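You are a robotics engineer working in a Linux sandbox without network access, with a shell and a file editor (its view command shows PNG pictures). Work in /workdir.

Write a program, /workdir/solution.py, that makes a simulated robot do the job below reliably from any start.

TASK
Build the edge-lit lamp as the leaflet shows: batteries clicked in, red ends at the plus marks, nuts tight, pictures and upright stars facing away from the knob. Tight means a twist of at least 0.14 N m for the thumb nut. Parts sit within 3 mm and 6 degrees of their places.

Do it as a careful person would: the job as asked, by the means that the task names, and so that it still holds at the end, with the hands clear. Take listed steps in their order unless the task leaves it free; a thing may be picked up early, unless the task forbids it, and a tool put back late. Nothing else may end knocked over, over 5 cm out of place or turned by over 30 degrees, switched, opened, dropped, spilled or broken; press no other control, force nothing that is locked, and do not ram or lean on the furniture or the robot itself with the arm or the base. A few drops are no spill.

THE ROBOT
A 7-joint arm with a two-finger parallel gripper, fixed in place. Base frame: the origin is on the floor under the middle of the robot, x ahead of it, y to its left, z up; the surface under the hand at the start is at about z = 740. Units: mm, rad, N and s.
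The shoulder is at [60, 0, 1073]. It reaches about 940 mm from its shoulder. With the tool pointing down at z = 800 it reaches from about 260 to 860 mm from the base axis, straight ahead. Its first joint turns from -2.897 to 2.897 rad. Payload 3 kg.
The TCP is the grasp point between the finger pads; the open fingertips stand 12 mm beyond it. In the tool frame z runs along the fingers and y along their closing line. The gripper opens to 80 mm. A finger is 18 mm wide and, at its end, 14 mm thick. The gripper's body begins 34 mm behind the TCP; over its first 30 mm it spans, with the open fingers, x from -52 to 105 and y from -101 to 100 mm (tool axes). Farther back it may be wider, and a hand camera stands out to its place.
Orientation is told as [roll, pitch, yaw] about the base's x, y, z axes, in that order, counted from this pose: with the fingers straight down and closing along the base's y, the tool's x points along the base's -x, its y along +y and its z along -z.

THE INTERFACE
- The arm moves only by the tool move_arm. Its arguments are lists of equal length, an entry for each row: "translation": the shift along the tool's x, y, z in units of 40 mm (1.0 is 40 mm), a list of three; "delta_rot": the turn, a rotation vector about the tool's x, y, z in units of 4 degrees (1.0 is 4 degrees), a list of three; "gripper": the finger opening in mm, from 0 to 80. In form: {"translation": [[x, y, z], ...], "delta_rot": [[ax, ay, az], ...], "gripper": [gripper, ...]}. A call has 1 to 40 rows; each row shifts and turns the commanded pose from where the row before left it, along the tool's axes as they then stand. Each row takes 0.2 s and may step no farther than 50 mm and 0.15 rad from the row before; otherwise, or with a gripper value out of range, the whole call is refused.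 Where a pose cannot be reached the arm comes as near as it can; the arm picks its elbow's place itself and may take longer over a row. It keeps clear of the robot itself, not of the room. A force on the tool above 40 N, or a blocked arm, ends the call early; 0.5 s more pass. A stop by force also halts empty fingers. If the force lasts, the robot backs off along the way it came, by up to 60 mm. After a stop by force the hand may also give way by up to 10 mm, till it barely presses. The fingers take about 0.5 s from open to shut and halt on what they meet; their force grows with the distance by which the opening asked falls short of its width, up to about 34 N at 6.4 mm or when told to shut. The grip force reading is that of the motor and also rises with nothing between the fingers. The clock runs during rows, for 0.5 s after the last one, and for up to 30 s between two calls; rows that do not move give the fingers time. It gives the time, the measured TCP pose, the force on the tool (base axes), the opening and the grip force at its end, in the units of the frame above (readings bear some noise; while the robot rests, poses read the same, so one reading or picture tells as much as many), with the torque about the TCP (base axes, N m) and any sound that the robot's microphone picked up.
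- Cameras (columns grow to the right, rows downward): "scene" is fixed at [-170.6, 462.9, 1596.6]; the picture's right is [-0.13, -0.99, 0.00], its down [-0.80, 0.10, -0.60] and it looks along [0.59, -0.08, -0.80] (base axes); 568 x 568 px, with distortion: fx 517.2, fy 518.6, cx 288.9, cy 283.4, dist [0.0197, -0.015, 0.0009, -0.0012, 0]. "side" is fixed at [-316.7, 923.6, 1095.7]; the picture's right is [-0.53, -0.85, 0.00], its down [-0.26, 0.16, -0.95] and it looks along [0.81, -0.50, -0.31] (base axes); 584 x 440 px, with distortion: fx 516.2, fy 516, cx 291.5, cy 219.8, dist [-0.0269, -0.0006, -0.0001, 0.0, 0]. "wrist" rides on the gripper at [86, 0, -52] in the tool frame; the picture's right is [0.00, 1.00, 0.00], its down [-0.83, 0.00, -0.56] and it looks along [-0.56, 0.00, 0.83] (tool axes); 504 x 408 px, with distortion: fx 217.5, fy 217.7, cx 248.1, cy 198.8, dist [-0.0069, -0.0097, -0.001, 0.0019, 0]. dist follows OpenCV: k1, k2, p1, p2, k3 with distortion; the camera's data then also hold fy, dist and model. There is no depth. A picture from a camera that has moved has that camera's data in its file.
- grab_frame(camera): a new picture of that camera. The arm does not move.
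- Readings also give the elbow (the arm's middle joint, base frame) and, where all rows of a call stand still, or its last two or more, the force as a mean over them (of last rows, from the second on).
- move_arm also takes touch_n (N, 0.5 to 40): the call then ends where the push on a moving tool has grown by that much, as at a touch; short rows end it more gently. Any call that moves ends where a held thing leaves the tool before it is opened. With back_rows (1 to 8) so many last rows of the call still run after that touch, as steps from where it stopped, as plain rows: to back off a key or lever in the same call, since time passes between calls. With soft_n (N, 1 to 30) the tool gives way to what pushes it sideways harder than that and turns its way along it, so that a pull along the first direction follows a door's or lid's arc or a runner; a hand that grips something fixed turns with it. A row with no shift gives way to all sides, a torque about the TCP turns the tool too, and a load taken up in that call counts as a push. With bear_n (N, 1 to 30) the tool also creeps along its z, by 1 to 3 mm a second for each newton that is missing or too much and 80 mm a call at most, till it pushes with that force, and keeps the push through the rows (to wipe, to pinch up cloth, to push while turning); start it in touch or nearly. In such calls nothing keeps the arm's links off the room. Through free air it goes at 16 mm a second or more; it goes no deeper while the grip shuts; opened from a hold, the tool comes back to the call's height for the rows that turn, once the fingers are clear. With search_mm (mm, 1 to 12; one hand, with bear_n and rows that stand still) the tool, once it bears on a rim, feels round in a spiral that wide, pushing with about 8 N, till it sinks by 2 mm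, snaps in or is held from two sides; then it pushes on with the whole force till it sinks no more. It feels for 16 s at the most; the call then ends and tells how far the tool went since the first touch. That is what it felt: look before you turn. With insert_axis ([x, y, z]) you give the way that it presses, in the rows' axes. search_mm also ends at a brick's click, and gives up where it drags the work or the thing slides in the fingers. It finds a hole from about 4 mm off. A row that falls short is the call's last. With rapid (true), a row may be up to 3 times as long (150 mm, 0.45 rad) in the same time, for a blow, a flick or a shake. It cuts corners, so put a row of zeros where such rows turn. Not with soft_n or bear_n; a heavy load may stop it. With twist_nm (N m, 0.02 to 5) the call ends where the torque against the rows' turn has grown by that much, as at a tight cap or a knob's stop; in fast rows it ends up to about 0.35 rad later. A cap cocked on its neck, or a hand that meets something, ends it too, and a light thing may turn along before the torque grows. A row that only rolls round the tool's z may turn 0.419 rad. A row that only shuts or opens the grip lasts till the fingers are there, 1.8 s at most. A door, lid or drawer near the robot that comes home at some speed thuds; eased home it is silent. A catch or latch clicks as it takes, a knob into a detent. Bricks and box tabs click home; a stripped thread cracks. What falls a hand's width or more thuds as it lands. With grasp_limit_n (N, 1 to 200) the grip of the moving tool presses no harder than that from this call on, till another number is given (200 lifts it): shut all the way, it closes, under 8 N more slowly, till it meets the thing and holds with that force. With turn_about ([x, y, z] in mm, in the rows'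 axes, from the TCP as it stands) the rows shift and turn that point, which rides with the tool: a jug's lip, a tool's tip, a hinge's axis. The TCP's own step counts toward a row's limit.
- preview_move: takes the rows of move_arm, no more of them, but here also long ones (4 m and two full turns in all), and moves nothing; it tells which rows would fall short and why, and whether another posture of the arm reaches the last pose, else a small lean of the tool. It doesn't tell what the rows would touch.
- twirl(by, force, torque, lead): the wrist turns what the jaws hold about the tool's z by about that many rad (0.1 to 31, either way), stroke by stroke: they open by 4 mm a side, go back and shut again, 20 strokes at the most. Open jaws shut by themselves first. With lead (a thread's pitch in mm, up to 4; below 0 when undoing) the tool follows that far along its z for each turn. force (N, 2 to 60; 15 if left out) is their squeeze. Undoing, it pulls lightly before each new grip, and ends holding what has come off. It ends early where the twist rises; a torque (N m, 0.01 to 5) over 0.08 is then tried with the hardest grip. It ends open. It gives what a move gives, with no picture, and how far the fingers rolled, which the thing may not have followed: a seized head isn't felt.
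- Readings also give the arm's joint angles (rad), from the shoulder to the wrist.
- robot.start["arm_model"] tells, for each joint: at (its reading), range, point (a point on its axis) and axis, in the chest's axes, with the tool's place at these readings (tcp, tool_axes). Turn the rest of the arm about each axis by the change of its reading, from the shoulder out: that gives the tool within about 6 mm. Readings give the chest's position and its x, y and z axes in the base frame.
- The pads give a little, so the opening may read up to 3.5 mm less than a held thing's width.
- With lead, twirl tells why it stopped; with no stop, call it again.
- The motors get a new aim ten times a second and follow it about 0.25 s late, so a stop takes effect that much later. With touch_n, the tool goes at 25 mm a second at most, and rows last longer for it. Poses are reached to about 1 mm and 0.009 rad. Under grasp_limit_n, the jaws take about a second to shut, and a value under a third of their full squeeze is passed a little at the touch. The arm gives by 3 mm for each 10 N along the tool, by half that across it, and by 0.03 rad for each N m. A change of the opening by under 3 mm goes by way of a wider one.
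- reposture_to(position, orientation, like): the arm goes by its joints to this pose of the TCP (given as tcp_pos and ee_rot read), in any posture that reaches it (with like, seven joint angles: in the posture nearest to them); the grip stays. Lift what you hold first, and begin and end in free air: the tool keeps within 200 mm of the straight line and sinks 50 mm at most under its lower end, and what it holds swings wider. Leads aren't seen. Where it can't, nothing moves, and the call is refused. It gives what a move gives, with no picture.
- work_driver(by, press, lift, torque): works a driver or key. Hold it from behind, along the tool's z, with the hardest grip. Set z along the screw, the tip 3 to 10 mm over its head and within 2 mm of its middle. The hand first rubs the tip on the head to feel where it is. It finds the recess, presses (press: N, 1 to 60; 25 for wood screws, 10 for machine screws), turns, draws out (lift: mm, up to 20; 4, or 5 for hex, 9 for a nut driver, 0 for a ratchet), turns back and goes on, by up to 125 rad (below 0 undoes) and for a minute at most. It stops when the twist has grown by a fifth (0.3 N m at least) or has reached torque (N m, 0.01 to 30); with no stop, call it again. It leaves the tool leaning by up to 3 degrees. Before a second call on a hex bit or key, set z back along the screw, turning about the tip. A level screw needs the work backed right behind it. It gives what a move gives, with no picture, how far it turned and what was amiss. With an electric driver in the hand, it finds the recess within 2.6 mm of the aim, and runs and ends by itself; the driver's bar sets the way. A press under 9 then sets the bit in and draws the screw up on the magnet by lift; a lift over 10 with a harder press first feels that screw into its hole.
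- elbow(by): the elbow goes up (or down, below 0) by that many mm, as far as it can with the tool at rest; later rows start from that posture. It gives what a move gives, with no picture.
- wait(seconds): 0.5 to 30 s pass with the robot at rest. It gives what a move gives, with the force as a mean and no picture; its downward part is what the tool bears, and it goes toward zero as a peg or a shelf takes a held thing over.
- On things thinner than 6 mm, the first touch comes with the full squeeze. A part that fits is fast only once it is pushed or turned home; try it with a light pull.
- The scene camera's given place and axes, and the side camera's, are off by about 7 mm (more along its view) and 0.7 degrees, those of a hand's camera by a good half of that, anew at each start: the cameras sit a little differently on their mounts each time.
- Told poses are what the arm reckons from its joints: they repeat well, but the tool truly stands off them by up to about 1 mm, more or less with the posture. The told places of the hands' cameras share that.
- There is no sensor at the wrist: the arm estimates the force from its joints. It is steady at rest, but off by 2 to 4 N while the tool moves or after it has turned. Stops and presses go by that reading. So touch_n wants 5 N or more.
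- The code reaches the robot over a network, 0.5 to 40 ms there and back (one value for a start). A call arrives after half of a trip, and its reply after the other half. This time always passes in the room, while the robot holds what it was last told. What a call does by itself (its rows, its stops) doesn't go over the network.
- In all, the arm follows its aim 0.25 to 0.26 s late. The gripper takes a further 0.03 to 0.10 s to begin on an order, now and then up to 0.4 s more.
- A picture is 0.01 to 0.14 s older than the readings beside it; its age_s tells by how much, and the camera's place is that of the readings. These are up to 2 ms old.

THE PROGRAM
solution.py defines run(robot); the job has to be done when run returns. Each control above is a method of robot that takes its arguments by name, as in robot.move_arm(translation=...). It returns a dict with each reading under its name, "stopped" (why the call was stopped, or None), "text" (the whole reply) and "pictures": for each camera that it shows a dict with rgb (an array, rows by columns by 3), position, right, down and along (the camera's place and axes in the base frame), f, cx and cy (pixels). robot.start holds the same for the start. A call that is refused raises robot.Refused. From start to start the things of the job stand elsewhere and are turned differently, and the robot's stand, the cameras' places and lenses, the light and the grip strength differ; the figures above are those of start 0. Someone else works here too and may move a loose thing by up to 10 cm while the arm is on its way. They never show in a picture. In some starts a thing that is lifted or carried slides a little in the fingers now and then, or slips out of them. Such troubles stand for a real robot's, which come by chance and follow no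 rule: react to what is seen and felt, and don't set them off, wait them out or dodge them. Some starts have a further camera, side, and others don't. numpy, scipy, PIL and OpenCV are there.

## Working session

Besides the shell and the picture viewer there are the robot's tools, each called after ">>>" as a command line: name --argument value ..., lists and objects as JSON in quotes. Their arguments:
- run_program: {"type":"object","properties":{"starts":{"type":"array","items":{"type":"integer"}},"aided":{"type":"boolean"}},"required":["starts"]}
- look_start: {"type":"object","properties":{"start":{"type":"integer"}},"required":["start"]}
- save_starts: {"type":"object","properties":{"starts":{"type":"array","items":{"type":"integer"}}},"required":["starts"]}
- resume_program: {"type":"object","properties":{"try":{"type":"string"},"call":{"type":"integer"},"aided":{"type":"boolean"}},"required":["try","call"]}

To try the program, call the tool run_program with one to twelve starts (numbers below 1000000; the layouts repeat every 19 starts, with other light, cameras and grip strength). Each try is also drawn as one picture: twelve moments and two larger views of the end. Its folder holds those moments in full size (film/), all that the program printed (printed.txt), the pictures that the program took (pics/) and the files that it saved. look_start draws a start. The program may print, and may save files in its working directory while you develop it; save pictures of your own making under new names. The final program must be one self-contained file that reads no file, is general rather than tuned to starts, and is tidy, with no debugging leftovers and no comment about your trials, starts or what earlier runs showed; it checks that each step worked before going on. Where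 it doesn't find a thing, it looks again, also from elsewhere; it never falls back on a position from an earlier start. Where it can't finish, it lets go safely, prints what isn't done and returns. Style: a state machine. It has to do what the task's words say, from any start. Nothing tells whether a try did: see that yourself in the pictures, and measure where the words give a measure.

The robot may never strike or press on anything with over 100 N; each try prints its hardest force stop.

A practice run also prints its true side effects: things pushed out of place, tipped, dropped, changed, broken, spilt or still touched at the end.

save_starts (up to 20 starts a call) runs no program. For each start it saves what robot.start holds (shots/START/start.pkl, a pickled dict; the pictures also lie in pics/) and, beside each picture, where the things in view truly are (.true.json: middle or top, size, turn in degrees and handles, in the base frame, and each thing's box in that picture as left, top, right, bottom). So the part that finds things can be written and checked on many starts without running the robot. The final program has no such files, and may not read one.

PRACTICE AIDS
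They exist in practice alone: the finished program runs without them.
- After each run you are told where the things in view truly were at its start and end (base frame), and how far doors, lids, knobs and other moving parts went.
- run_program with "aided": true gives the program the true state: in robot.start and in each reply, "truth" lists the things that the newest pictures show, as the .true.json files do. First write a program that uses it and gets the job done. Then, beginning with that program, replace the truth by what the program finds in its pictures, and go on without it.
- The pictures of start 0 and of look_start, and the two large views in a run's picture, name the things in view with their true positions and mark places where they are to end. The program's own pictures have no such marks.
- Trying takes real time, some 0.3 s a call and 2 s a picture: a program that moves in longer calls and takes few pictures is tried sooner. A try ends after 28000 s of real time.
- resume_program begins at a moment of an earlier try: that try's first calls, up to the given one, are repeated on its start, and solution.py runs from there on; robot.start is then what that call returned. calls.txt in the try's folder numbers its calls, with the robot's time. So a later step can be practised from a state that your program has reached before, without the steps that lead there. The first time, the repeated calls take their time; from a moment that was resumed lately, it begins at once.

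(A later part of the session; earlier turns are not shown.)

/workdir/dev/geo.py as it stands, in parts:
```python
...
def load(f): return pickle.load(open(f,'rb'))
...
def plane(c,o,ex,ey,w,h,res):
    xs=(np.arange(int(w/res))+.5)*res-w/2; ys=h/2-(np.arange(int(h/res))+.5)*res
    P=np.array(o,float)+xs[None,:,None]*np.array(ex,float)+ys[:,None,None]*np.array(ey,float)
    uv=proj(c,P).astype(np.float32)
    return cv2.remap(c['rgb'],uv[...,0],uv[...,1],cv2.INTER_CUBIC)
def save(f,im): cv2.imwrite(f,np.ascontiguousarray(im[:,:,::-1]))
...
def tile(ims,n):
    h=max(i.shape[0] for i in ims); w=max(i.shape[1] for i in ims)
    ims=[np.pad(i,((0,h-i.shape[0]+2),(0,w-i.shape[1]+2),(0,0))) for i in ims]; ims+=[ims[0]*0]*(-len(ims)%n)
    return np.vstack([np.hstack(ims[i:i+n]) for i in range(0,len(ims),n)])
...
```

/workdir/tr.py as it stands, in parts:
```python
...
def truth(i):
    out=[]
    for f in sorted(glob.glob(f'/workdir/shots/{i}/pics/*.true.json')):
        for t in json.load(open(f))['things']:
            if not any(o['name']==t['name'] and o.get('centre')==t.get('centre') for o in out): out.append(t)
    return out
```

```bash
cd /workdir && cat src/c_parts.py src/d_view.py && cat tr.py && cat dev/geo.py
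```

```text
# ---------------------------------------------------------------------------- the kit

PLATE_HEIGHT = 11.0
POST_HEIGHT = 33.8
DECK_THICKNESS = 5.0
STUD_TOP = 47.0
GROOVE_FLOOR = 11.5
ROWS = {"blue": 16.0, "pink": -12.0, "green": -40.0}
CLIPS = (-57.0, 0.0, 57.0)
CLIP_ROW, CLIP_HEIGHT = 48.0, 10.0
STUDS = [(-103.0, 78.0), (103.0, 78.0), (103.0, -78.0), (-103.0, -78.0)]
KNOB = (0.0, 52.0)
PANE_TOPS = {
    "blue": [(-58, 138), (-40, 152), (0, 152), (35, 140), (58, 118)],
    "pink": [(-58, 62), (24, 118), (58, 85.3)],
    "green": [(-58, 80), (-25, 80), (20, 70.5), (58, 55)],
}
RACK_FLOOR = 6.0
RACK_SLOTS = {"left panel": -132.0, "right panel": -88.0, "long panel": -44.0, "star panel": 0.0,
              "green pane": 44.0, "pink pane": 88.0, "blue pane": 132.0}
LEAFLET_LEAN = 0.52


def base_solids():
    solids = [box((-110, 110), (-85, 85), (-PLATE_HEIGHT, 0), "pale", 6)]
    for (x, y) in STUDS:
        for xs, ys in (((95.9, 110), (70.9, 85)), ((90, 95.9), (79.5, 85)), ((90, 95.9), (70.9, 74.5)),
                       ((90, 99.5), (65, 70.9)), ((104.5, 110), (65, 70.9))):
            solids.append(box(np.copysign(xs, x), np.copysign(ys, y), (0, POST_HEIGHT), "black"))
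        solids.append(disc(x, y, 2.5, (POST_HEIGHT, STUD_TOP), "unknown", sides=8))
    for side, (tone, y) in product((-1, 1), ROWS.items()):
        solids.append(disc(side * 74, y, 6.1, (0, 0.1), tone))
        solids.append(box((side * 60.6, side * 63.6), span(y, 10.6), (0, 5.8), "black"))
        solids += [box((side * 42, side * 60.6), span(y + wall, 1.5), (0, 5.8), "black") for wall in (-9.1, 9.1)]
    for x, end in product(CLIPS, (-18, 18)):
        solids += [box(span(x + end, 3), span(CLIP_ROW + jaw, 1.5), (0, 11.2), "black") for jaw in (-8.9, 8.9)]
        solids.append(box(span(x + end, 3), span(CLIP_ROW, 7.4), (0, 3), "unknown"))
    solids += [box(span(x, 2), span(CLIP_ROW, 6), (0, 15), "unknown") for x in (-85.5, -28.5, 28.5, 85.5)]
    return solids


def bar_solids(tone):
    walls = [Solid([(side * 2.4, GROOVE_FLOOR), (side * 7, GROOVE_FLOOR), (side * 7, 18), (side * 5.2, 17.9)],
                   -60, 60, tone, ALONG_X) for side in (-1, 1)]
    strip = box((-58, 58), (-2.3, 2.3), (GROOVE_FLOOR, GROOVE_FLOOR + 0.3), "pale")
    return [box((-60, 60), (-7, 7), (0, GROOVE_FLOOR), tone, 1.5), *walls, strip]


def battery_solids():
    return [disc(0, 0, 7, (-24, 12.2), "navy", ALONG_X), disc(0, 0, 7, (12.2, 24), "red", ALONG_X)]


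def panel_solids(length, tone):
    return [box(span(0, length / 2), (-2, 2), (0, 33), tone, 1.3)]


def deck_solids():
    solids = [box((-114, 114), (-89, 89), (0, DECK_THICKNESS), "wood"),
              disc(*KNOB, 14, (DECK_THICKNESS, 26.3), "black")]
    face = (DECK_THICKNESS, DECK_THICKNESS + 0.05)
    solids += [box((-58.9, 58.9), span(y, 2.6), face, "slot") for y in ROWS.values()]
    return solids + [disc(x, y, 3.2, face, "unknown", sides=8) for x, y in STUDS]


def nut_solids():
    return [disc(0, 0, 10.6, (0, 11.5), "brass"), disc(0, 0, 8.7, (11.5, 14), "brass")]


def pane_solids(tone):
    return [Solid([(-58, 0), (58, 0), *PANE_TOPS[tone]], -2, 2, tone, ALONG_Y, 1.3)]


def rack_solids():
    return [box((-45, 45), (-150, 22), (-RACK_FLOOR, 12), "grey"), box((-45, 45), (22, 150), (-RACK_FLOOR, 28), "grey")]


def leaflet_solids():
    """The leaning board, from the middle of its foot, with the plan view printed at its lower right."""
    place = turn(x=-LEAFLET_LEAN) @ ALONG_Y
    return [Solid(list(product((-210, 210), (0, 306))), -3, 0, "pale", place, 8),
            Solid(list(product((112, 195), (12, 87))), 0, 0.1, "print", place)]


def hand_solids(gap):
    """The gripper at an opening, in the tool's axes; the two pads come first."""
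    solids = [Solid([(side * (gap / 2 + y), z) for y, z in outline], -9.5, 9.5, "unknown", ALONG_X)
              for outline in (((0, 10), (13, 10), (14.5, -5), (0, -5)),
                              ((8, -5), (14.5, -5), (25, -20), (26, -36), (9, -36)))
              for side in (-1, 1)]
    return solids + HAND_BODY


HAND_BODY = [
    Solid([(-19, -35), (19, -35), (31, -70), (31, -105), (-31, -105), (-31, -70)], -102, 102, "unknown", ALONG_Y, 4),
    Solid([(96, -44), (114, -62), (92, -88), (30, -95), (30, -82), (74, -60)], -16, 16, "unknown", ALONG_Y, 4),
    box((-53, -25), (-22, 22), (-86, -47), "unknown", 4),
    disc(0, 0, 48, (-260, -105), "unknown", sides=12),
    box((-48, 80), (-48, 88), (-145, -105), "unknown", 8),
]


# ---------------------------------------------------------------------------- pictures

# The wrist camera's nominal pose on the tool: columns are the picture's right, down and along.
MOUNT = shift(86.3, 0.0, -52.0) @ turn(y=-0.5972) @ turn(z=math.pi / 2)
CONTRAST = 1.3 * np.eye(3) - 1.0 / 3.0


class View:
    """One picture with its camera, white-balanced on the table."""

    def __init__(self, picture, tool=None, gap=80.0, mount=MOUNT):
        self.focal = np.array([picture["f"], picture["fy"]], float)
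        self.centre = np.array([picture["cx"], picture["cy"]], float)
        self.dist = np.array(picture["dist"], float)
        self.pose = np.eye(4)
        self.pose[:3] = np.array([picture[key] for key in ("right", "down", "along", "position")], float).T
        left, _, right = np.linalg.svd(self.pose[:3, :3])
        self.pose[:3, :3] = left @ right
        self.tool, self.gap = None, gap
        rgb = np.asarray(picture["rgb"], np.float32)
        self.last_row = len(rgb) - 1
        if tool is not None:
            self.tool = self.pose @ inv(MOUNT)
            self.tool[:3, 3] = tool
            self.pose = self.tool @ mount
            self.last_row = int(self.centre[1] + 0.70 * self.focal[1])
        self.rgb = rgb / self._white(rgb[:self.last_row:4, ::4].reshape(-1, 3))

    @staticmethod
    def _white(pixels):
        pixels = pixels[np.ptp(pixels, axis=1) < 0.3 * pixels.max(1)]
        level = pixels.sum(1)
        low, high = np.percentile(level, [60, 90])
        return np.median(pixels[(level >= low) & (level <= high)], axis=0).astype(np.float32)

    def pixels(self, local):
        """Where points given in the camera's axes show."""
        x, y = np.moveaxis(np.clip(local[..., :2] / np.maximum(local[..., 2:], 1e-3), -1.8, 1.8), -1, 0)
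        k1, k2, p1, p2, k3 = self.dist
        r = x * x + y * y
        gain = 1 + r * (k1 + r * (k2 + r * k3))
        bent = np.stack([x * gain + 2 * p1 * x * y + p2 * (r + 2 * x * x),
                         y * gain + 2 * p2 * x * y + p1 * (r + 2 * y * y)], -1)
        return bent * self.focal + self.centre

    def project(self, points):
        return self.pixels(apply(inv(self.pose), points))

    def rays(self, pixels):
        ideal = (pixels - self.centre) / self.focal
        for _ in range(3):
            ideal = ideal + (pixels - self.pixels(np.c_[ideal, np.ones(len(ideal))])) / self.focal
        return unit(np.c_[ideal, np.ones(len(ideal))]) @ self.pose[:3, :3].T

    def ground(self, pixels, height):
        """Where the pixels' rays meet a level plane."""
        rays = self.rays(np.asarray(pixels, float).reshape(-1, 2))
        return self.pose[:3, 3] + rays * ((height - self.pose[2, 3]) / np.minimum(rays[:, 2:], -1e-3))

    def shows(self, pixels, margin=3):
        size = np.array([self.rgb.shape[1] - 1, self.last_row])
        return ((pixels >= margin) & (pixels <= size - margin)).all(-1)

    def colours(self, pixels):
        grid = pixels.reshape(len(pixels), -1, 2).astype(np.float32)
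        taken = cv2.remap(self.rgb, grid, None, cv2.INTER_CUBIC, borderMode=cv2.BORDER_REPLICATE)
        return taken.reshape(*pixels.shape[:-1], 3)

    def tones(self, pixels, bodies):
        """The colour that the models predict at each pixel, and the solid that gives it."""
        rays = self.rays(pixels)
        nearest = np.full(len(pixels), np.inf)
        tones = np.ones((len(pixels), 3))
        owners = np.zeros(len(pixels), np.int64)
        for body in bodies:
            to_camera = inv(self.pose) @ body.pose
            eye, local = inv(to_camera)[:3, 3], rays @ body.pose[:3, :3]
            for solid in body.solids:
                corners = apply(to_camera, solid.corners)
                if corners[:, 2].min() > 5:
                    outline = self.pixels(corners)
                    near = np.flatnonzero(((pixels > outline.min(0) - 3) & (pixels < outline.max(0) + 3)).all(1))
                else:
                    near = np.arange(len(pixels) if corners[:, 2].max() > 0 else 0)
                if len(near):
                    depth = solid.depths(eye, local[near])
                    first = depth < nearest[near]
                    hit = near[first]
                    nearest[hit], tones[hit], owners[hit] = depth[first], solid.tone, id(solid)
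        return tones, owners


class Edges:
    """The outline of a body as one view should show it, matched with the edges that it does show."""

    def __init__(self, view, body, others, reach, most=900):
        self.view = view
        self.points, self.normals, self.found = np.zeros((0, 3)), np.zeros((0, 2)), np.zeros((0, 2))
        self.expected = 0
        points, tangents, outward, owners = self._outline(view, body)
        where = view.project(apply(body.pose, points))
        along = view.project(apply(body.pose, points + 0.2 * tangents)) - where
        normals = unit(along) @ [[0, 1.0], [-1.0, 0]]
        normals *= np.sign(((view.project(apply(body.pose, points + 0.2 * outward)) - where) * normals).sum(1))[:, None]
        keep = np.flatnonzero(view.shows(where) & (norm(along, axis=1) > 0.02))
        keep = keep[::len(keep) // (3 * most) + 1]
        if not len(keep):
            return
        points, where, normals, owners = points[keep], where[keep], normals[keep], owners[keep]
        probes = where + np.array([-0.1, -1.5, 0.3, 2.5])[:, None, None] * normals
        tones, met = view.tones(probes.reshape(-1, 2), [body, *others])
        tones = tones.reshape(4, -1, 3)
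        contrast = (tones[0] - tones[2]) @ CONTRAST
        keep = ((met[:len(points)] == owners) & (norm(contrast, axis=1) > 0.1)
                & (norm(tones[1] - tones[0], axis=1) < 0.1) & (norm(tones[3] - tones[2], axis=1) < 0.3))
        self.expected = int(keep.sum())
        if self.expected:
            self._search(points[keep], where[keep], normals[keep], contrast[keep], reach)

    @staticmethod
    def _outline(view, body):
        eye = apply(inv(body.pose), view.pose[:3, 3])
        parts = []
        for solid in body.solids:
            facing = np.einsum("nkj,nj->nk", solid.faces, eye - solid.points) > 0
            rim = (facing[:, 0] != facing[:, 1]) & np.isfinite(solid.tone[0])
            parts.append((solid.points[rim], solid.tangents[rim], solid.faces[rim].sum(1),
                          np.full(rim.sum(), id(solid))))
        return [np.concatenate(column) for column in zip(*parts)]

    def _search(self, points, where, normals, contrast, reach):
        steps = np.arange(-reach - 2, reach + 2.1, 0.5)
        across = normals @ [[0, 1.0], [-1.0, 0]]
        line = where[:, None] + steps[:, None] * normals[:, None]
        colours = sum(self.view.colours(line + side * across[:, None]) for side in (-0.8, 0.0, 0.8)) / 3
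        weights = contrast @ CONTRAST / (contrast ** 2).sum(1)[:, None]
        fall, light_fall = (self._fall(np.einsum("nsc,nc->ns", values, weights))
                            for values in (colours, np.maximum(colours, 0) ** 2.2))
        steps = steps[2:-2]
        inner = fall[:, 2:-2]
        peak = (inner >= fall[:, 1:-3]) & (inner > fall[:, 3:-1]) & (inner > 0.2)
        score = peak * np.minimum(inner, 0.9) * (1 - 0.45 * (steps[2:-2] / reach) ** 2)
        best, rows = score.argmax(1) + 2, np.arange(len(points))
        # Lenses blur the light itself, so the edge is placed on linear values.
        best += np.argmax([light_fall[rows, best + k] for k in (-1, 0, 1)], 0) - 1
        before, top, after = (light_fall[rows, best + k] for k in (-1, 0, 1))
        slide = steps[best] + np.clip(0.25 * (after - before) / np.maximum(2 * top - before - after, 1e-6), -0.4, 0.4)
        good = score.max(1) > 0
        self.points, self.normals = points[good], normals[good]
        self.found = (where + slide[:, None] * normals)[good]

    @staticmethod
    def _fall(profile):
        return profile[:, :-4] + profile[:, 1:-3] - profile[:, 3:-1] - profile[:, 4:]

    def misfit(self, to_camera):
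        """Signed pixel distances of the model's edge points from the edges found."""
        return ((self.view.pixels(apply(to_camera, self.points)) - self.found) * self.normals).sum(1)
import json,glob,numpy as np
def truth(i):
    out=[]
    for f in sorted(glob.glob(f'/workdir/shots/{i}/pics/*.true.json')):
        for t in json.load(open(f))['things']:
            if not any(o['name']==t['name'] and o.get('centre')==t.get('centre') for o in out): out.append(t)
    return out
import numpy as np, cv2, pickle
def load(f): return pickle.load(open(f,'rb'))
def KD(c): return np.array([[c['f'],0,c['cx']],[0,c['fy'],c['cy']],[0,0,1.]]), np.array(c['dist'],float)
def Rc(c): return np.array([c['right'],c['down'],c['along']],float)
def proj(c,P):
    P=np.asarray(P,float); sh=P.shape[:-1]; X=(P.reshape(-1,3)-c['position'])@Rc(c).T
    x=X[:,0]/X[:,2]; y=X[:,1]/X[:,2]; k1,k2,p1,p2,k3=c['dist']; r=x*x+y*y; g=1+r*(k1+r*(k2+r*k3))
    u=x*g+2*p1*x*y+p2*(r+2*x*x); v=y*g+p1*(r+2*y*y)+2*p2*x*y
    return np.stack([u*c['f']+c['cx'],v*c['fy']+c['cy']],-1).reshape(*sh,2)
def rays(c,uv):
    K,D=KD(c); n=cv2.undistortPoints(np.asarray(uv,float).reshape(-1,1,2),K,D).reshape(-1,2)
    return np.c_[n,np.ones(len(n))]@Rc(c)
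def onz(c,uv,z):
    d=rays(c,uv); return c['position']+d*((z-c['position'][2])/d[:,2])[:,None]
def plane(c,o,ex,ey,w,h,res):
    xs=(np.arange(int(w/res))+.5)*res-w/2; ys=h/2-(np.arange(int(h/res))+.5)*res
    P=np.array(o,float)+xs[None,:,None]*np.array(ex,float)+ys[:,None,None]*np.array(ey,float)
    uv=proj(c,P).astype(np.float32)
    return cv2.remap(c['rgb'],uv[...,0],uv[...,1],cv2.INTER_CUBIC)
def save(f,im): cv2.imwrite(f,np.ascontiguousarray(im[:,:,::-1]))
def grid(im,c0,w,h,res,step=5,lab=''):
    im=im.copy(); ov=im.copy()
    for x in np.arange(np.ceil((c0[0]-w/2)/step)*step,c0[0]+w/2,step):
        u=int((x-c0[0]+w/2)/res); cv2.line(ov,(u,0),(u,im.shape[0]),(0,255,255),1)
        if x%(2*step)==0: cv2.putText(im,'%g'%x,(u+1,10),0,.35,(255,255,0),1); cv2.putText(ov,'%g'%x,(u+1,10),0,.35,(255,255,0),1)
    for y in np.arange(np.ceil((c0[1]-h/2)/step)*step,c0[1]+h/2,step):
        v=int((h/2-(y-c0[1]))/res); cv2.line(ov,(0,v),(im.shape[1],v),(0,255,255),1)
        if y%(2*step)==0: cv2.putText(im,'%g'%y,(1,v-1),0,.35,(255,255,0),1); cv2.putText(ov,'%g'%y,(1,v-1),0,.35,(255,255,0),1)
    im=cv2.addWeighted(im,.75,ov,.25,0); cv2.putText(im,lab,(25,im.shape[0]-6),0,.5,(255,80,255),1); return im
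def gam(im,g=.6): return (255*(im/255.)**g).astype(np.uint8)
def cut(c,ax,val,c0,w,h,res,lab='',step=5,g=.6):
    if ax=='z': im=plane(c,[c0[0],c0[1],val],[1,0,0],[0,1,0],w,h,res)
    if ax=='y': im=plane(c,[c0[0],val,c0[1]],[1,0,0],[0,0,1],w,h,res)
    if ax=='x': im=plane(c,[val,c0[0],c0[1]],[0,1,0],[0,0,1],w,h,res)
    return grid(gam(im,g),c0,w,h,res,step,f'{lab} {ax}={val}')
def tile(ims,n):
    h=max(i.shape[0] for i in ims); w=max(i.shape[1] for i in ims)
    ims=[np.pad(i,((0,h-i.shape[0]+2),(0,w-i.shape[1]+2),(0,0))) for i in ims]; ims+=[ims[0]*0]*(-len(ims)%n)
    return np.vstack([np.hstack(ims[i:i+n]) for i in range(0,len(ims),n)])
def up(c,s=1.6,crop=None,g=.8,flip=True):
    im=c['rgb'][::-1,::-1] if flip else c['rgb']
    if crop: im=im[crop[1]:crop[3],crop[0]:crop[2]]
    return gam(cv2.resize(np.ascontiguousarray(im),None,fx=s,fy=s,interpolation=cv2.INTER_CUBIC),g)
```

```bash
cd /workdir && cat dev/lib0.py dev/m3.py dev/m2.py dev/e3.py
```

```text
import math, pickle, json
import numpy as np, cv2
from scipy.spatial.transform import Rotation as Rot
R0 = np.diag([-1.0, 1.0, -1.0])
def rot_of(rpy): return Rot.from_euler('xyz', rpy).as_matrix() @ R0
def rpy_of(R): return Rot.from_matrix(R @ R0).as_euler('xyz')
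def down(yaw, pitch=0.0, roll=0.0): return rot_of([roll, pitch, yaw])
class Arm:
    def __init__(s, robot):
        s.r = robot; s.take(robot.start); s.grip = 80.0; s.n = 0
        s.cp, s.cR = s.p.copy(), s.R.copy()
    def take(s, o):
        s.o = o; s.p = np.array(o['tcp_pos'], float); s.R = rot_of(o['ee_rot']); s.gap = o['finger_gap']
        s.F = np.array(o['contact_force']); s.q = np.array(o['joint angles']); return o
    def rows(s, p0, Ra, p, R, step=45.0, astep=0.14):
        rv = Rot.from_matrix(Ra.T @ R).as_rotvec(); d = np.asarray(p, float) - p0
        n = max(1, math.ceil(np.linalg.norm(d) / step), math.ceil(np.linalg.norm(rv) / astep))
        T, A = [], []
        for i in range(n):
            Ri = Ra @ Rot.from_rotvec(rv * i / n).as_matrix()
            T.append((Ri.T @ d / n / 40).tolist()); A.append((rv / n / math.radians(4)).tolist())
        return T, A
    def go(s, p=None, R=None, grip=None, step=45.0, hold=0, **kw):
        p = s.p if p is None else np.array(p, float); R = s.R if R is None else R
        if grip is not None: s.grip = grip
        T, A = s.rows(s.p, s.R, p, R, step)
        T += [[0, 0, 0]] * hold; A += [[0, 0, 0]] * hold
        for i in range(0, len(T), 40):
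            s.take(s.r.move_arm(translation=T[i:i+40], delta_rot=A[i:i+40], gripper=[s.grip] * len(T[i:i+40]), **kw))
            if s.o['stopped']: break
        return s.o
    def show(s, tag=''):
        o = s.o
        print(tag, 't', o['t'], o['tcp_pos'], o['ee_rot'], 'F', o['contact_force'], 'T', o['wrist_torque'], 'gap', o['finger_gap'], o['grasp_force'], o['stopped'], 'q', o['joint angles'])
    def snap(s, name, cam='wrist'):
        o = s.r.grab_frame(camera=cam); pic = dict(o['pictures'][cam])
        pic['tcp'] = s.p.copy(); pic['R'] = s.R.copy(); pic['truth'] = o.get('truth'); pic['gap'] = s.gap
        pickle.dump(pic, open(name + '.pkl', 'wb')); return pic
CAM = np.array([86.0, 0, -52]); ALONG = np.array([-0.56, 0, 0.83]) / math.hypot(0.56, 0.83)
def look_pose(target, dist, yaw, pitch):
    R = down(yaw, pitch)
    return np.array(target, float) - R @ ALONG * dist - R @ CAM, R
def fr(c, yaw):
    a = math.radians(yaw); u = np.array([math.cos(a), math.sin(a), 0]); v = np.array([-u[1], u[0], 0])
    return lambda x, y, z: np.array([c[0], c[1], 0]) + x * u + y * v + [0, 0, z]
class Kin:
    def __init__(s, start):
        m = start['arm_model']; off = np.array(start['chest position'])
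        s.at = np.array(m['at']); s.lim = np.array(m['range']); s.pt = np.array(m['point']) + off
        s.ax = np.array(m['axis']); s.ax /= np.linalg.norm(s.ax, axis=1)[:, None]
        s.tcp = np.array(m['tcp']) + off; s.R = np.array(m['tool_axes']).T
    def fk(s, q):
        R = np.eye(3); t = np.zeros(3); A = []; P = []
        for a, p, d in zip(s.ax, s.pt, q - s.at):
            A.append(R @ a); P.append(R @ p + t); Q = cv2.Rodrigues(a * d)[0]
            t = t + R @ (p - Q @ p); R = R @ Q
        p = R @ s.tcp + t; A = np.array(A)
        return p, R @ s.R, np.vstack([np.cross(A, p - np.array(P)).T / 300, A.T])
    def ik(s, p, R):
        az = math.atan2(p[1], p[0] - 60); yaw = math.atan2(-R[0, 1], R[1, 1])
        q = np.array([az, .6, 0, 1.6, 0, .9, (az - yaw + 3.9) % (2 * math.pi) - 3.9])
        for i in range(60):
            p1, R1, J = s.fk(q); e = np.r_[(p - p1) / 300, cv2.Rodrigues(R @ R1.T)[0].ravel()]
            Ji = J.T @ np.linalg.inv(J @ J.T + 1e-4 * np.eye(6)); g = np.zeros(7); g[2] = -.3 * q[2] * (i < 45)
            d = Ji @ e + g - Ji @ (J @ g); q = np.clip(q + d * min(1, .4 / np.abs(d).max()), s.lim[:, 0], s.lim[:, 1])
        return q, np.linalg.norm(e)
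def jump(a, K, p, R):
    q, e = K.ik(np.array(p, float), R)
    try: a.take(a.r.reposture_to(position=[float(x) for x in p], orientation=rpy_of(R).tolist(), like=q.tolist()))
    except a.r.Refused as x: print('refused', x, e)
    return q
exec(open('/workdir/dev/m2.py').read().split("if __name__")[0])
import pickle,glob,os
from geo import *
d='/workdir/runs/005_start11/'
C=[load(d+f'b{k}.pkl') for k in range(4)]
B=flat(503,480,750,np.radians(-48)); body=Body('b',lamp_base(G)); x=np.zeros(12)
for reach in (12,8,5,3,2,2):
    V=[View(c,c['tcp'],c['gap'],MOUNT@nudge(x[:6])) for c in C]
    E=[Edges(v,body.at(B@nudge(x[6:])),[fingers0(v)],reach) for v in V]
    res=lambda x: np.concatenate([e.misfit(inv(v.tool@MOUNT@nudge(x[:6]))@B@nudge(x[6:])) for e,v in zip(E,V)])
    x,sd=least_squares(res,np.array([3,3,3,.01,.01,.01,2,2,.1,.002,.002,.02]),x,rounds=6); print(x.round(4),np.median(np.abs(res(x))))
def local(name,T):
    c=dict(load(d+name+'.pkl')); v=View(c,c['tcp'],c['gap'],MOUNT@nudge(x[:6])); P=inv(v.tool if T is None else T)@v.pose
    c['right'],c['down'],c['along'],c['position']=P[:3].T; return c
pickle.dump(x,open('/workdir/dev/x11.pkl','wb'))
import sys,time; sys.path.insert(0,'/workdir/dev')
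for f in ('src/a_geometry.py','src/b_solids.py','src/d_view.py','dev/base_model.py'): exec(open('/workdir/'+f).read())
from geo import load,save,tile,gam
from scipy.optimize import least_squares as LS
def fingers0(v):
    s=[]
    for sg in(-1,1):
        h=v.gap/2
        s.append(Solid([(sg*(h-2),13),(sg*(h+14),13),(sg*(h+16),-8),(sg*(h-2),-8)],-10,10,'unknown',ALONG_X))
        s.append(Solid([(sg*(h+5),-5),(sg*(h+17),-5),(sg*(h+32),-28),(sg*(h+32),-50),(sg*(h+9),-50)],-11,11,'unknown',ALONG_X))
    return Body('f',s,v.tool)
def draw(v,es,s=2):
    im=cv2.resize(gam(np.clip(v.rgb*170,0,255)),None,fx=s,fy=s,interpolation=cv2.INTER_CUBIC)
    for e,T in es:
        for p,m in zip(v.pixels(apply(T,e.points)),e.misfit(T)): cv2.circle(im,tuple(((p+.5)*s*16-8).astype(int)),16,(0,255,0) if abs(m)<.6 else (255,0,0),-1,cv2.LINE_AA,4)
    return im[::-1,::-1]
if __name__=='__main__':
  V=[View(c,c['tcp'],c['gap'],MOUNT@nudge([-4.58,-1,1.2,-.005,-.0006,0])) for c in [load(f'/workdir/runs/004_start4/b{k}.pkl') for k in range(21)]]
  print(MOUNT.round(4))
  B=flat(409+.4,551+1.27,750.6,np.radians(136.58))@shift(0,0.5,0)
  rel=[inv(v.pose)@B for v in V]
  keys=[k for k in G if k not in('dx',)]
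  for it,reach in enumerate((5,3,2,2,2)):
    t=time.time(); body=Body('b',lamp_base(G)); E=[]
    for i,v in enumerate(V):
        e=Edges(v,body.at(v.pose@rel[i]),[fingers0(v)],reach); E.append(e)
        x,sd=least_squares(lambda x:e.misfit(rel[i]@nudge(x)),np.array([3,3,3,.02,.02,.02])); rel[i]=rel[i]@nudge(x)
    m=np.concatenate([e.misfit(r) for e,r in zip(E,rel)]); print(time.time()-t,len(m),sum(e.expected for e in E),np.median(np.abs(m)),np.median(m))
    if it<2: continue
    allp=lambda g:np.vstack([s.points for s in lamp_base(g)])
    P0=allp(G); from scipy.spatial import cKDTree; tr=cKDTree(P0); idx=[tr.query(e.points)[1] for e in E]; D=[]
    for k in keys:
        for h in(1e-2,-1e-2):
            P1=allp({**G,k:G[k]+h})
            if P1.shape==P0.shape and np.abs(P1-P0).max()<.05: D.append((P1-P0)/h); break
        else: print('skip',k); D.append(P0*0)
    D=np.array(D); n=len(keys)
    def res(x):
        P=P0+np.tensordot(x[:n],D,1); out=[]
        for i,e in enumerate(E):
            e.points=P[idx[i]]; out.append(e.misfit(rel[i]@nudge(x[n+1+6*i:n+7+6*i]))+x[n])
        return np.concatenate(out)
    x,sd=least_squares(res,np.r_[np.ones(n)*.5,1,[1,1,1,.01,.01,.01]*21],rounds=2)
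    for k,d in zip(keys,x): G[k]+=d
    for i in range(21): rel[i]=rel[i]@nudge(x[n+1+6*i:n+7+6*i])
    print('bias',x[n],{k:round(float(v),2) for k,v in G.items()})
  def res(x): return np.concatenate([e.misfit(inv(v.pose@nudge(x[:6]))@B@nudge(x[6:])) for e,v in zip(E,V)])
  x,sd=least_squares(res,np.array([3,3,3,.02,.02,.02]*2),rounds=6); print(x.round(4),sd.round(4))
  for i,v in enumerate(V): print(i,(offset(B@nudge(x[6:]),v.pose@nudge(x[:6])@rel[i])*[1,1,1,1e3,1e3,1e3]).round(1),end=';')
  save('/workdir/pics/a.png',draw(V[13],[(E[13],rel[13])]))
import time
def run(robot):
    a = Arm(robot); K = Kin(robot.start); t0 = time.time(); print('clock', t0)
    rad = math.radians
    def see(name, p, R, via=960):
        if via: a.go([a.p[0], a.p[1], max(via, a.p[2])]); q = jump(a, K, [p[0], p[1], max(via, p[2])], R)
        a.go(p, R, hold=1); a.snap(name); print(name, a.o['t'], (a.p - p).round(1), a.q)
    if robot.start['tcp_pos'][0] > 450:
        p = np.array([400, 400, 850.]); R = down(rad(47)); q = jump(a, K, p, R); a.show('jump'); print(q.round(3), a.o['text'])
        def rel(t, r=(0, 0, 0), hold=0, **k):
            o = robot.move_arm(translation=[list(np.array(t) / 40)] + [[0, 0, 0]] * hold, delta_rot=[list(np.array(r) / rad(4))] + [[0, 0, 0]] * hold, gripper=[80] * (hold + 1), **k); a.take(o)
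            print(t, r, o['t'], (R.T @ (a.p - p)).round(2), (1000 * Rot.from_matrix(R.T @ a.R).as_rotvec()).round(1), o['contact_force'])
        for t in [(0, 0, 0)] * 2 + [(.3, 0, 0)] * 4 + [(-.3, 0, 0)] * 4 + [(0, .3, 0)] * 4 + [(0, -.3, 0)] * 4 + [(0, 0, 10), (0, 0, 0), (0, 0, -10), (0, 0, 0)]: rel(t)
        for r in [(0, 0, .002)] * 5 + [(0, 0, -.002)] * 5 + [(0, .002, 0)] * 4 + [(0, -.002, 0)] * 4: rel((0, 0, 0), r)
        rel((0, 0, 10), touch_n=8); rel((0, 0, -10), hold=4); rel((30, 0, 0), hold=4); rel((-30, 0, 0), hold=4)
        print('clock', time.time()); return
    B = fr((503, 480), -48); D = fr((307, 716), -42); S = fr((641, 271), -51)
    for k, yaw in enumerate((-48, 42, 132, 222)): see(f'b{k}', B(0, 0, 850), down(rad(yaw)), 900 if k == 0 else 850)
    see('f80', [330, 330, 790], down(rad(42)), 880)
    for g in (50, 25, 10, 0):
        a.go(grip=g, hold=4); a.snap(f'f{g}')
    a.go(grip=80, hold=2)
    see('n0', [331, 425, 775], down(rad(42)), 830)
    see('l0', fr((190, 586), -49)(-30, 0, 790), down(rad(-49)), 850); see('l1', fr((190, 586), -49)(-30, 0, 790), down(rad(41)), 850)
    see('l2', fr((138, 552), -58)(-70, 0, 765), down(rad(-58)), 830)
    a.snap('side0', 'side'); see('h', [0, 560, 880], down(rad(60)), 880); a.snap('side1', 'side'); a.go(R=down(rad(150))); a.snap('side2', 'side')
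    see('d0', D(0, -20, 850), down(rad(48)), 880); see('d1', D(0, 20, 850), down(rad(138)), 850); see('d2', D(0, 20, 850), down(rad(-32)), 850)
    see('d3', D(-70, -70, 815), down(rad(48)), 850)
    see('d4', D(0, -170, 800), down(rad(48), -.3), 880)
    see('d5', D(-210, -20, 800), down(rad(-32), -.3), 880)
    see('r0', S(0, -120, 840), down(rad(39))); see('r1', S(0, -10, 870), down(rad(39), -.3), 0)
    see('r2', S(-60, -20, 860), down(rad(-51)), 900); see('r3', S(-120, 40, 900), down(rad(-20)), 900); see('r4', S(0, 90, 930), down(rad(39)), 940)
    see('r5', S(0, 40, 925), down(rad(219)), 940)
    print('clock', time.time())
```

View /workdir/start0/pics/000_scene.png

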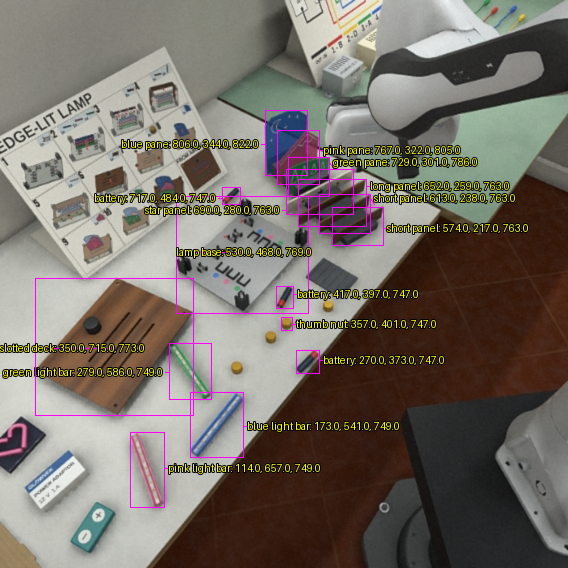

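View /workdir/start0/pics/000_wrist.png

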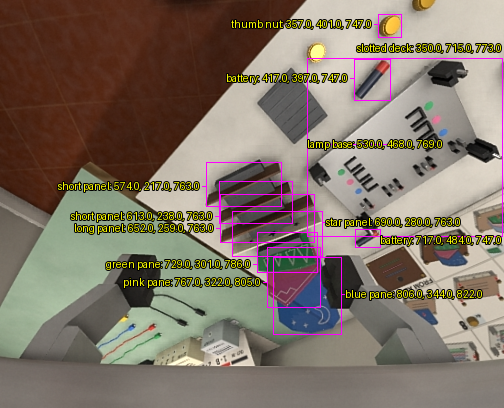

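```bash
cd /workdir && cat > dev/lay.py <<'E'
import sys; sys.path.insert(0,'/workdir'); sys.path.insert(0,'/workdir/dev')
from tr import truth
import numpy as np, pickle
print(truth(0))
for i in range(19):
    T=truth(i); s=pickle.load(open(f'/workdir/shots/{i}/start.pkl','rb'))
    out=[]
    for t in T:
        c=t.get('centre') or t.get('top'); r=np.hypot(c[0]-60,c[1]); az=np.degrees(np.arctan2(c[1],c[0]-60))
        n=t['name'].replace(' light bar','B').replace('battery','bat').replace('lamp base','BASE').replace('slotted deck','DECK').replace('thumb ','')
        if 'pane' in n and 'blue' not in n: continue
        out.append(f"{n}:{r:.0f}/{az:.0f}/{(t.get('turn',0)-az+180)%360-180:.0f}")
    print(i,' '.join(out))
print(s.keys(), s['pictures'].keys(), s['pictures']['wrist'].keys())
E
python dev/lay.py
```

```text
[{'name': 'lamp base', 'centre': [530.0, 468.0, 769.0], 'size': [220.0, 170.0, 58.0], 'yaw': -43.0, 'tilt': 0, 'foot_top_z': [740.0, 798.0], 'box': [176, 196, 308, 313]}, {'name': 'green light bar', 'centre': [279.0, 586.0, 749.0], 'size': [120.0, 14.0, 18.0], 'yaw': -151.0, 'tilt': 0, 'foot_top_z': [740.0, 758.0], 'box': [169, 343, 211, 399]}, {'name': 'pink light bar', 'centre': [114.0, 657.0, 749.0], 'size': [120.0, 14.0, 18.0], 'yaw': 20.0, 'tilt': 0, 'foot_top_z': [740.0, 758.0], 'box': [130, 432, 164, 507]}, {'name': 'blue light bar', 'centre': [173.0, 541.0, 749.0], 'size': [120.0, 14.0, 18.0], 'yaw': -42.0, 'tilt': 0, 'foot_top_z': [740.0, 758.0], 'box': [190, 392, 243, 457]}, {'name': 'short panel', 'centre': [574.0, 217.0, 763.0], 'size': [141.0, 4.0, 33.0], 'yaw': -61.0, 'tilt': 0, 'foot_top_z': [746.0, 779.0], 'box': [332, 207, 383, 245]}, {'name': 'short panel', 'centre': [613.0, 238.0, 763.0], 'size': [141.0, 4.0, 33.0], 'yaw': -61.0, 'tilt':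 0, 'foot_top_z': [746.0, 779.0], 'box': [319, 194, 370, 233]}, {'name': 'long panel', 'centre': [652.0, 259.0, 763.0], 'size': [191.0, 4.0, 33.0], 'yaw': -61.0, 'tilt': 0, 'foot_top_z': [746.0, 779.0], 'box': [298, 179, 366, 226]}, {'name': 'star panel', 'centre': [690.0, 280.0, 763.0], 'size': [191.0, 4.0, 33.0], 'yaw': -61.0, 'tilt': 0, 'foot_top_z': [746.0, 779.0], 'box': [286, 169, 353, 214]}, {'name': 'green pane', 'centre': [729.0, 301.0, 786.0], 'size': [116.0, 4.0, 80.0], 'yaw': -61.0, 'tilt': 0, 'foot_top_z': [746.0, 826.0], 'box': [288, 157, 329, 196]}, {'name': 'pink pane', 'centre': [767.0, 322.0, 805.0], 'size': [116.0, 4.0, 118.0], 'yaw': -61.0, 'tilt': 0, 'foot_top_z': [746.0, 864.0], 'box': [277, 130, 319, 184]}, {'name': 'blue pane', 'centre': [806.0, 344.0, 822.0], 'size': [116.0, 4.0, 152.0], 'yaw': -61.0, 'tilt': 0, 'foot_top_z': [746.0, 898.0], 'box': [265, 110, 307, 175]}, {'name': 'slotted deck', 'centre': [350.0, 715.0, 773.0], 'size': [228.0, 178.0, 27.0], 'yaw': -34.0, 'tilt': 0, 'foot_top_z': [760.0, 787.0], 'box': [35, 278, 193, 415]}, {'name': 'battery', 'centre': [417.0, 397.0, 747.0], 'size': [48.0, 14.0, 14.0], 'yaw': 148.0, 'tilt': 0, 'foot_top_z': [740.0, 754.0], 'box': [276, 286, 293, 308]}, {'name': 'battery', 'centre': [270.0, 373.0, 747.0], 'size': [48.0, 14.0, 14.0], 'yaw': -49.0, 'tilt': 0, 'foot_top_z': [740.0, 754.0], 'box': [296, 350, 319, 373]}, {'name': 'battery', 'centre': [717.0, 484.0, 747.0], 'size': [48.0, 14.0, 14.0], 'yaw': 140.0, 'tilt': 0, 'foot_top_z': [740.0, 754.0], 'box': [222, 187, 240, 204]}, {'name': 'thumb nut', 'centre': [357.0, 401.0, 747.0], 'size': [21.0, 21.0, 14.0], 'yaw': 145.0, 'tilt': 0, 'foot_top_z': [740.0, 754.0], 'box': [281, 317, 292, 330]}]
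0 BASE:663/45/-45 greenB:626/70/-70 pinkB:659/85/-85 blueB:553/78/-78 blue pane:821/25/-25 DECK:772/68/-68 bat:534/48/-48 bat:428/61/-61 bat:816/36/-36 nut:499/53/-53
1 BASE:755/44/-44 greenB:608/70/-70 pinkB:632/66/-66 blueB:575/73/-73 blue pane:846/25/-25 DECK:776/65/-65 bat:613/47/-47 bat:573/25/-25 bat:596/40/-40 nut:600/56/-56
2 BASE:739/48/-48 greenB:640/85/-85 pinkB:630/75/-75 blueB:605/49/-49 blue pane:756/29/-29 DECK:773/69/-69 bat:818/34/-34 bat:516/67/-67 bat:515/51/-51 nut:542/55/-55
3 BASE:779/56/-56 greenB:718/73/-73 pinkB:691/86/-86 blueB:566/76/-76 blue pane:818/34/-34 DECK:861/74/-74 bat:691/78/-78 bat:717/43/-43 bat:767/45/-45 nut:662/73/-73
4 BASE:652/58/-58 greenB:623/88/-88 pinkB:676/85/-85 blueB:562/89/-89 blue pane:767/33/-33 DECK:771/77/-77 bat:662/44/-44 bat:427/31/-31 bat:379/39/-39 nut:576/75/-75
5 BASE:704/42/-42 greenB:602/70/-70 pinkB:550/59/-59 blueB:666/66/-66 blue pane:849/24/-24 DECK:814/64/-64 bat:567/40/-40 bat:839/40/-40 bat:488/52/-52 nut:534/70/-70
6 BASE:705/77/-77 greenB:519/104/-104 pinkB:440/89/-89 blueB:477/112/-112 blue pane:855/60/-60 DECK:736/101/-101 bat:498/54/-54 bat:589/97/-97 bat:579/91/-91 nut:425/77/-77
7 BASE:730/47/-47 greenB:653/79/-79 pinkB:867/54/-54 blueB:595/68/-68 blue pane:826/29/-29 DECK:762/68/-68 bat:538/17/-17 bat:816/21/-21 bat:767/34/-34 nut:541/56/-56
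8 BASE:719/49/-49 greenB:643/75/-75 pinkB:708/62/-62 blueB:537/80/-80 blue pane:786/30/-30 DECK:825/71/-71 bat:460/49/-49 bat:477/38/-38 bat:521/50/-50 nut:554/58/-58
9 BASE:690/45/-45 greenB:605/67/-67 pinkB:553/86/-86 blueB:607/79/-79 blue pane:835/27/-27 DECK:781/68/-68 bat:551/53/-53 bat:501/29/-29 bat:442/46/-46 nut:478/72/-72
10 BASE:778/47/-47 greenB:657/68/-68 pinkB:632/56/-56 blueB:618/76/-76 blue pane:855/29/-29 DECK:810/69/-69 bat:633/39/-39 bat:606/32/-32 bat:556/20/-20 nut:561/52/-52
11 BASE:653/47/-47 greenB:600/77/-77 pinkB:621/73/-73 blueB:557/82/-82 blue pane:769/27/-27 DECK:757/71/-71 bat:440/28/-28 bat:504/57/-57 bat:668/34/-34 nut:582/64/-64
12 BASE:700/47/-47 greenB:549/59/-59 pinkB:742/82/-82 blueB:606/73/-73 blue pane:856/25/-25 DECK:767/66/-66 bat:557/11/-11 bat:461/62/-62 bat:426/46/-46 nut:479/69/-69
13 BASE:749/48/-48 greenB:657/77/-77 pinkB:691/71/-71 blueB:566/74/-74 blue pane:907/31/-31 DECK:813/69/-69 bat:495/51/-51 bat:617/63/-63 bat:557/29/-29 nut:547/61/-61
14 BASE:745/48/-48 greenB:688/76/-76 pinkB:747/73/-73 blueB:779/85/-85 blue pane:877/34/-34 DECK:854/69/-69 bat:867/43/-43 bat:581/36/-36 bat:554/29/-29 nut:629/65/-65
15 BASE:791/51/-51 greenB:682/80/-80 pinkB:576/71/-71 blueB:608/81/-81 blue pane:829/33/-33 DECK:868/74/-74 bat:642/56/-56 bat:495/57/-57 bat:478/38/-38 nut:653/67/-67
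16 BASE:713/54/-54 greenB:759/85/-85 pinkB:631/83/-83 blueB:690/70/-70 blue pane:827/37/-37 DECK:861/73/-73 bat:554/41/-41 bat:616/66/-66 bat:863/54/-54 nut:712/77/-77
17 BASE:751/41/-41 greenB:594/71/-71 pinkB:632/67/-67 blueB:548/61/-61 blue pane:887/28/-28 DECK:762/65/-65 bat:575/50/-50 bat:601/36/-36 bat:561/22/-22 nut:554/56/-56
18 BASE:781/49/-49 greenB:706/78/-78 pinkB:657/71/-71 blueB:812/61/-61 blue pane:830/32/-32 DECK:849/71/-71 bat:536/47/-47 bat:603/54/-54 bat:570/70/-70 nut:599/65/-65
dict_keys(['stopped', 'text', 't', 'tcp_pos', 'ee_rot', 'contact_force', 'wrist_torque', 'finger_gap', 'grasp_force', 'joint angles', 'elbow', 'chest position', 'chest axes', 'pictures', 'arm_model']) dict_keys(['scene', 'wrist', 'side']) dict_keys(['position', 'right', 'down', 'along', 'f', 'cx', 'cy', 'fy', 'dist', 'model', 'age_s', 'rgb'])
```

```bash
cd /workdir && python - <<'E'
import sys; sys.path.insert(0,'dev')
from geo import *
ims=[]
for i in range(19):
    s=load(f'shots/{i}/start.pkl'); c=s['pictures']['scene']
    b=np.array([60,0,740.])
    import json
    from tr import truth
    T=truth(i); B=[t for t in T if t['name']=='lamp base'][0]['centre']
    az=np.arctan2(B[1],B[0]-60); u=np.array([np.cos(az),np.sin(az),0]); v=np.array([u[1],-u[0],0])
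    im=plane(c,b+u*660,v,u,1150,640,2.4); im=np.ascontiguousarray(im); cv2.putText(im,str(i),(5,20),0,.7,(255,255,0),2); ims.append(im)
save('pics/a.png',tile(ims[:12],3)); save('pics/b.png',tile(ims[12:],3))
E
```

```text
(no output)
```

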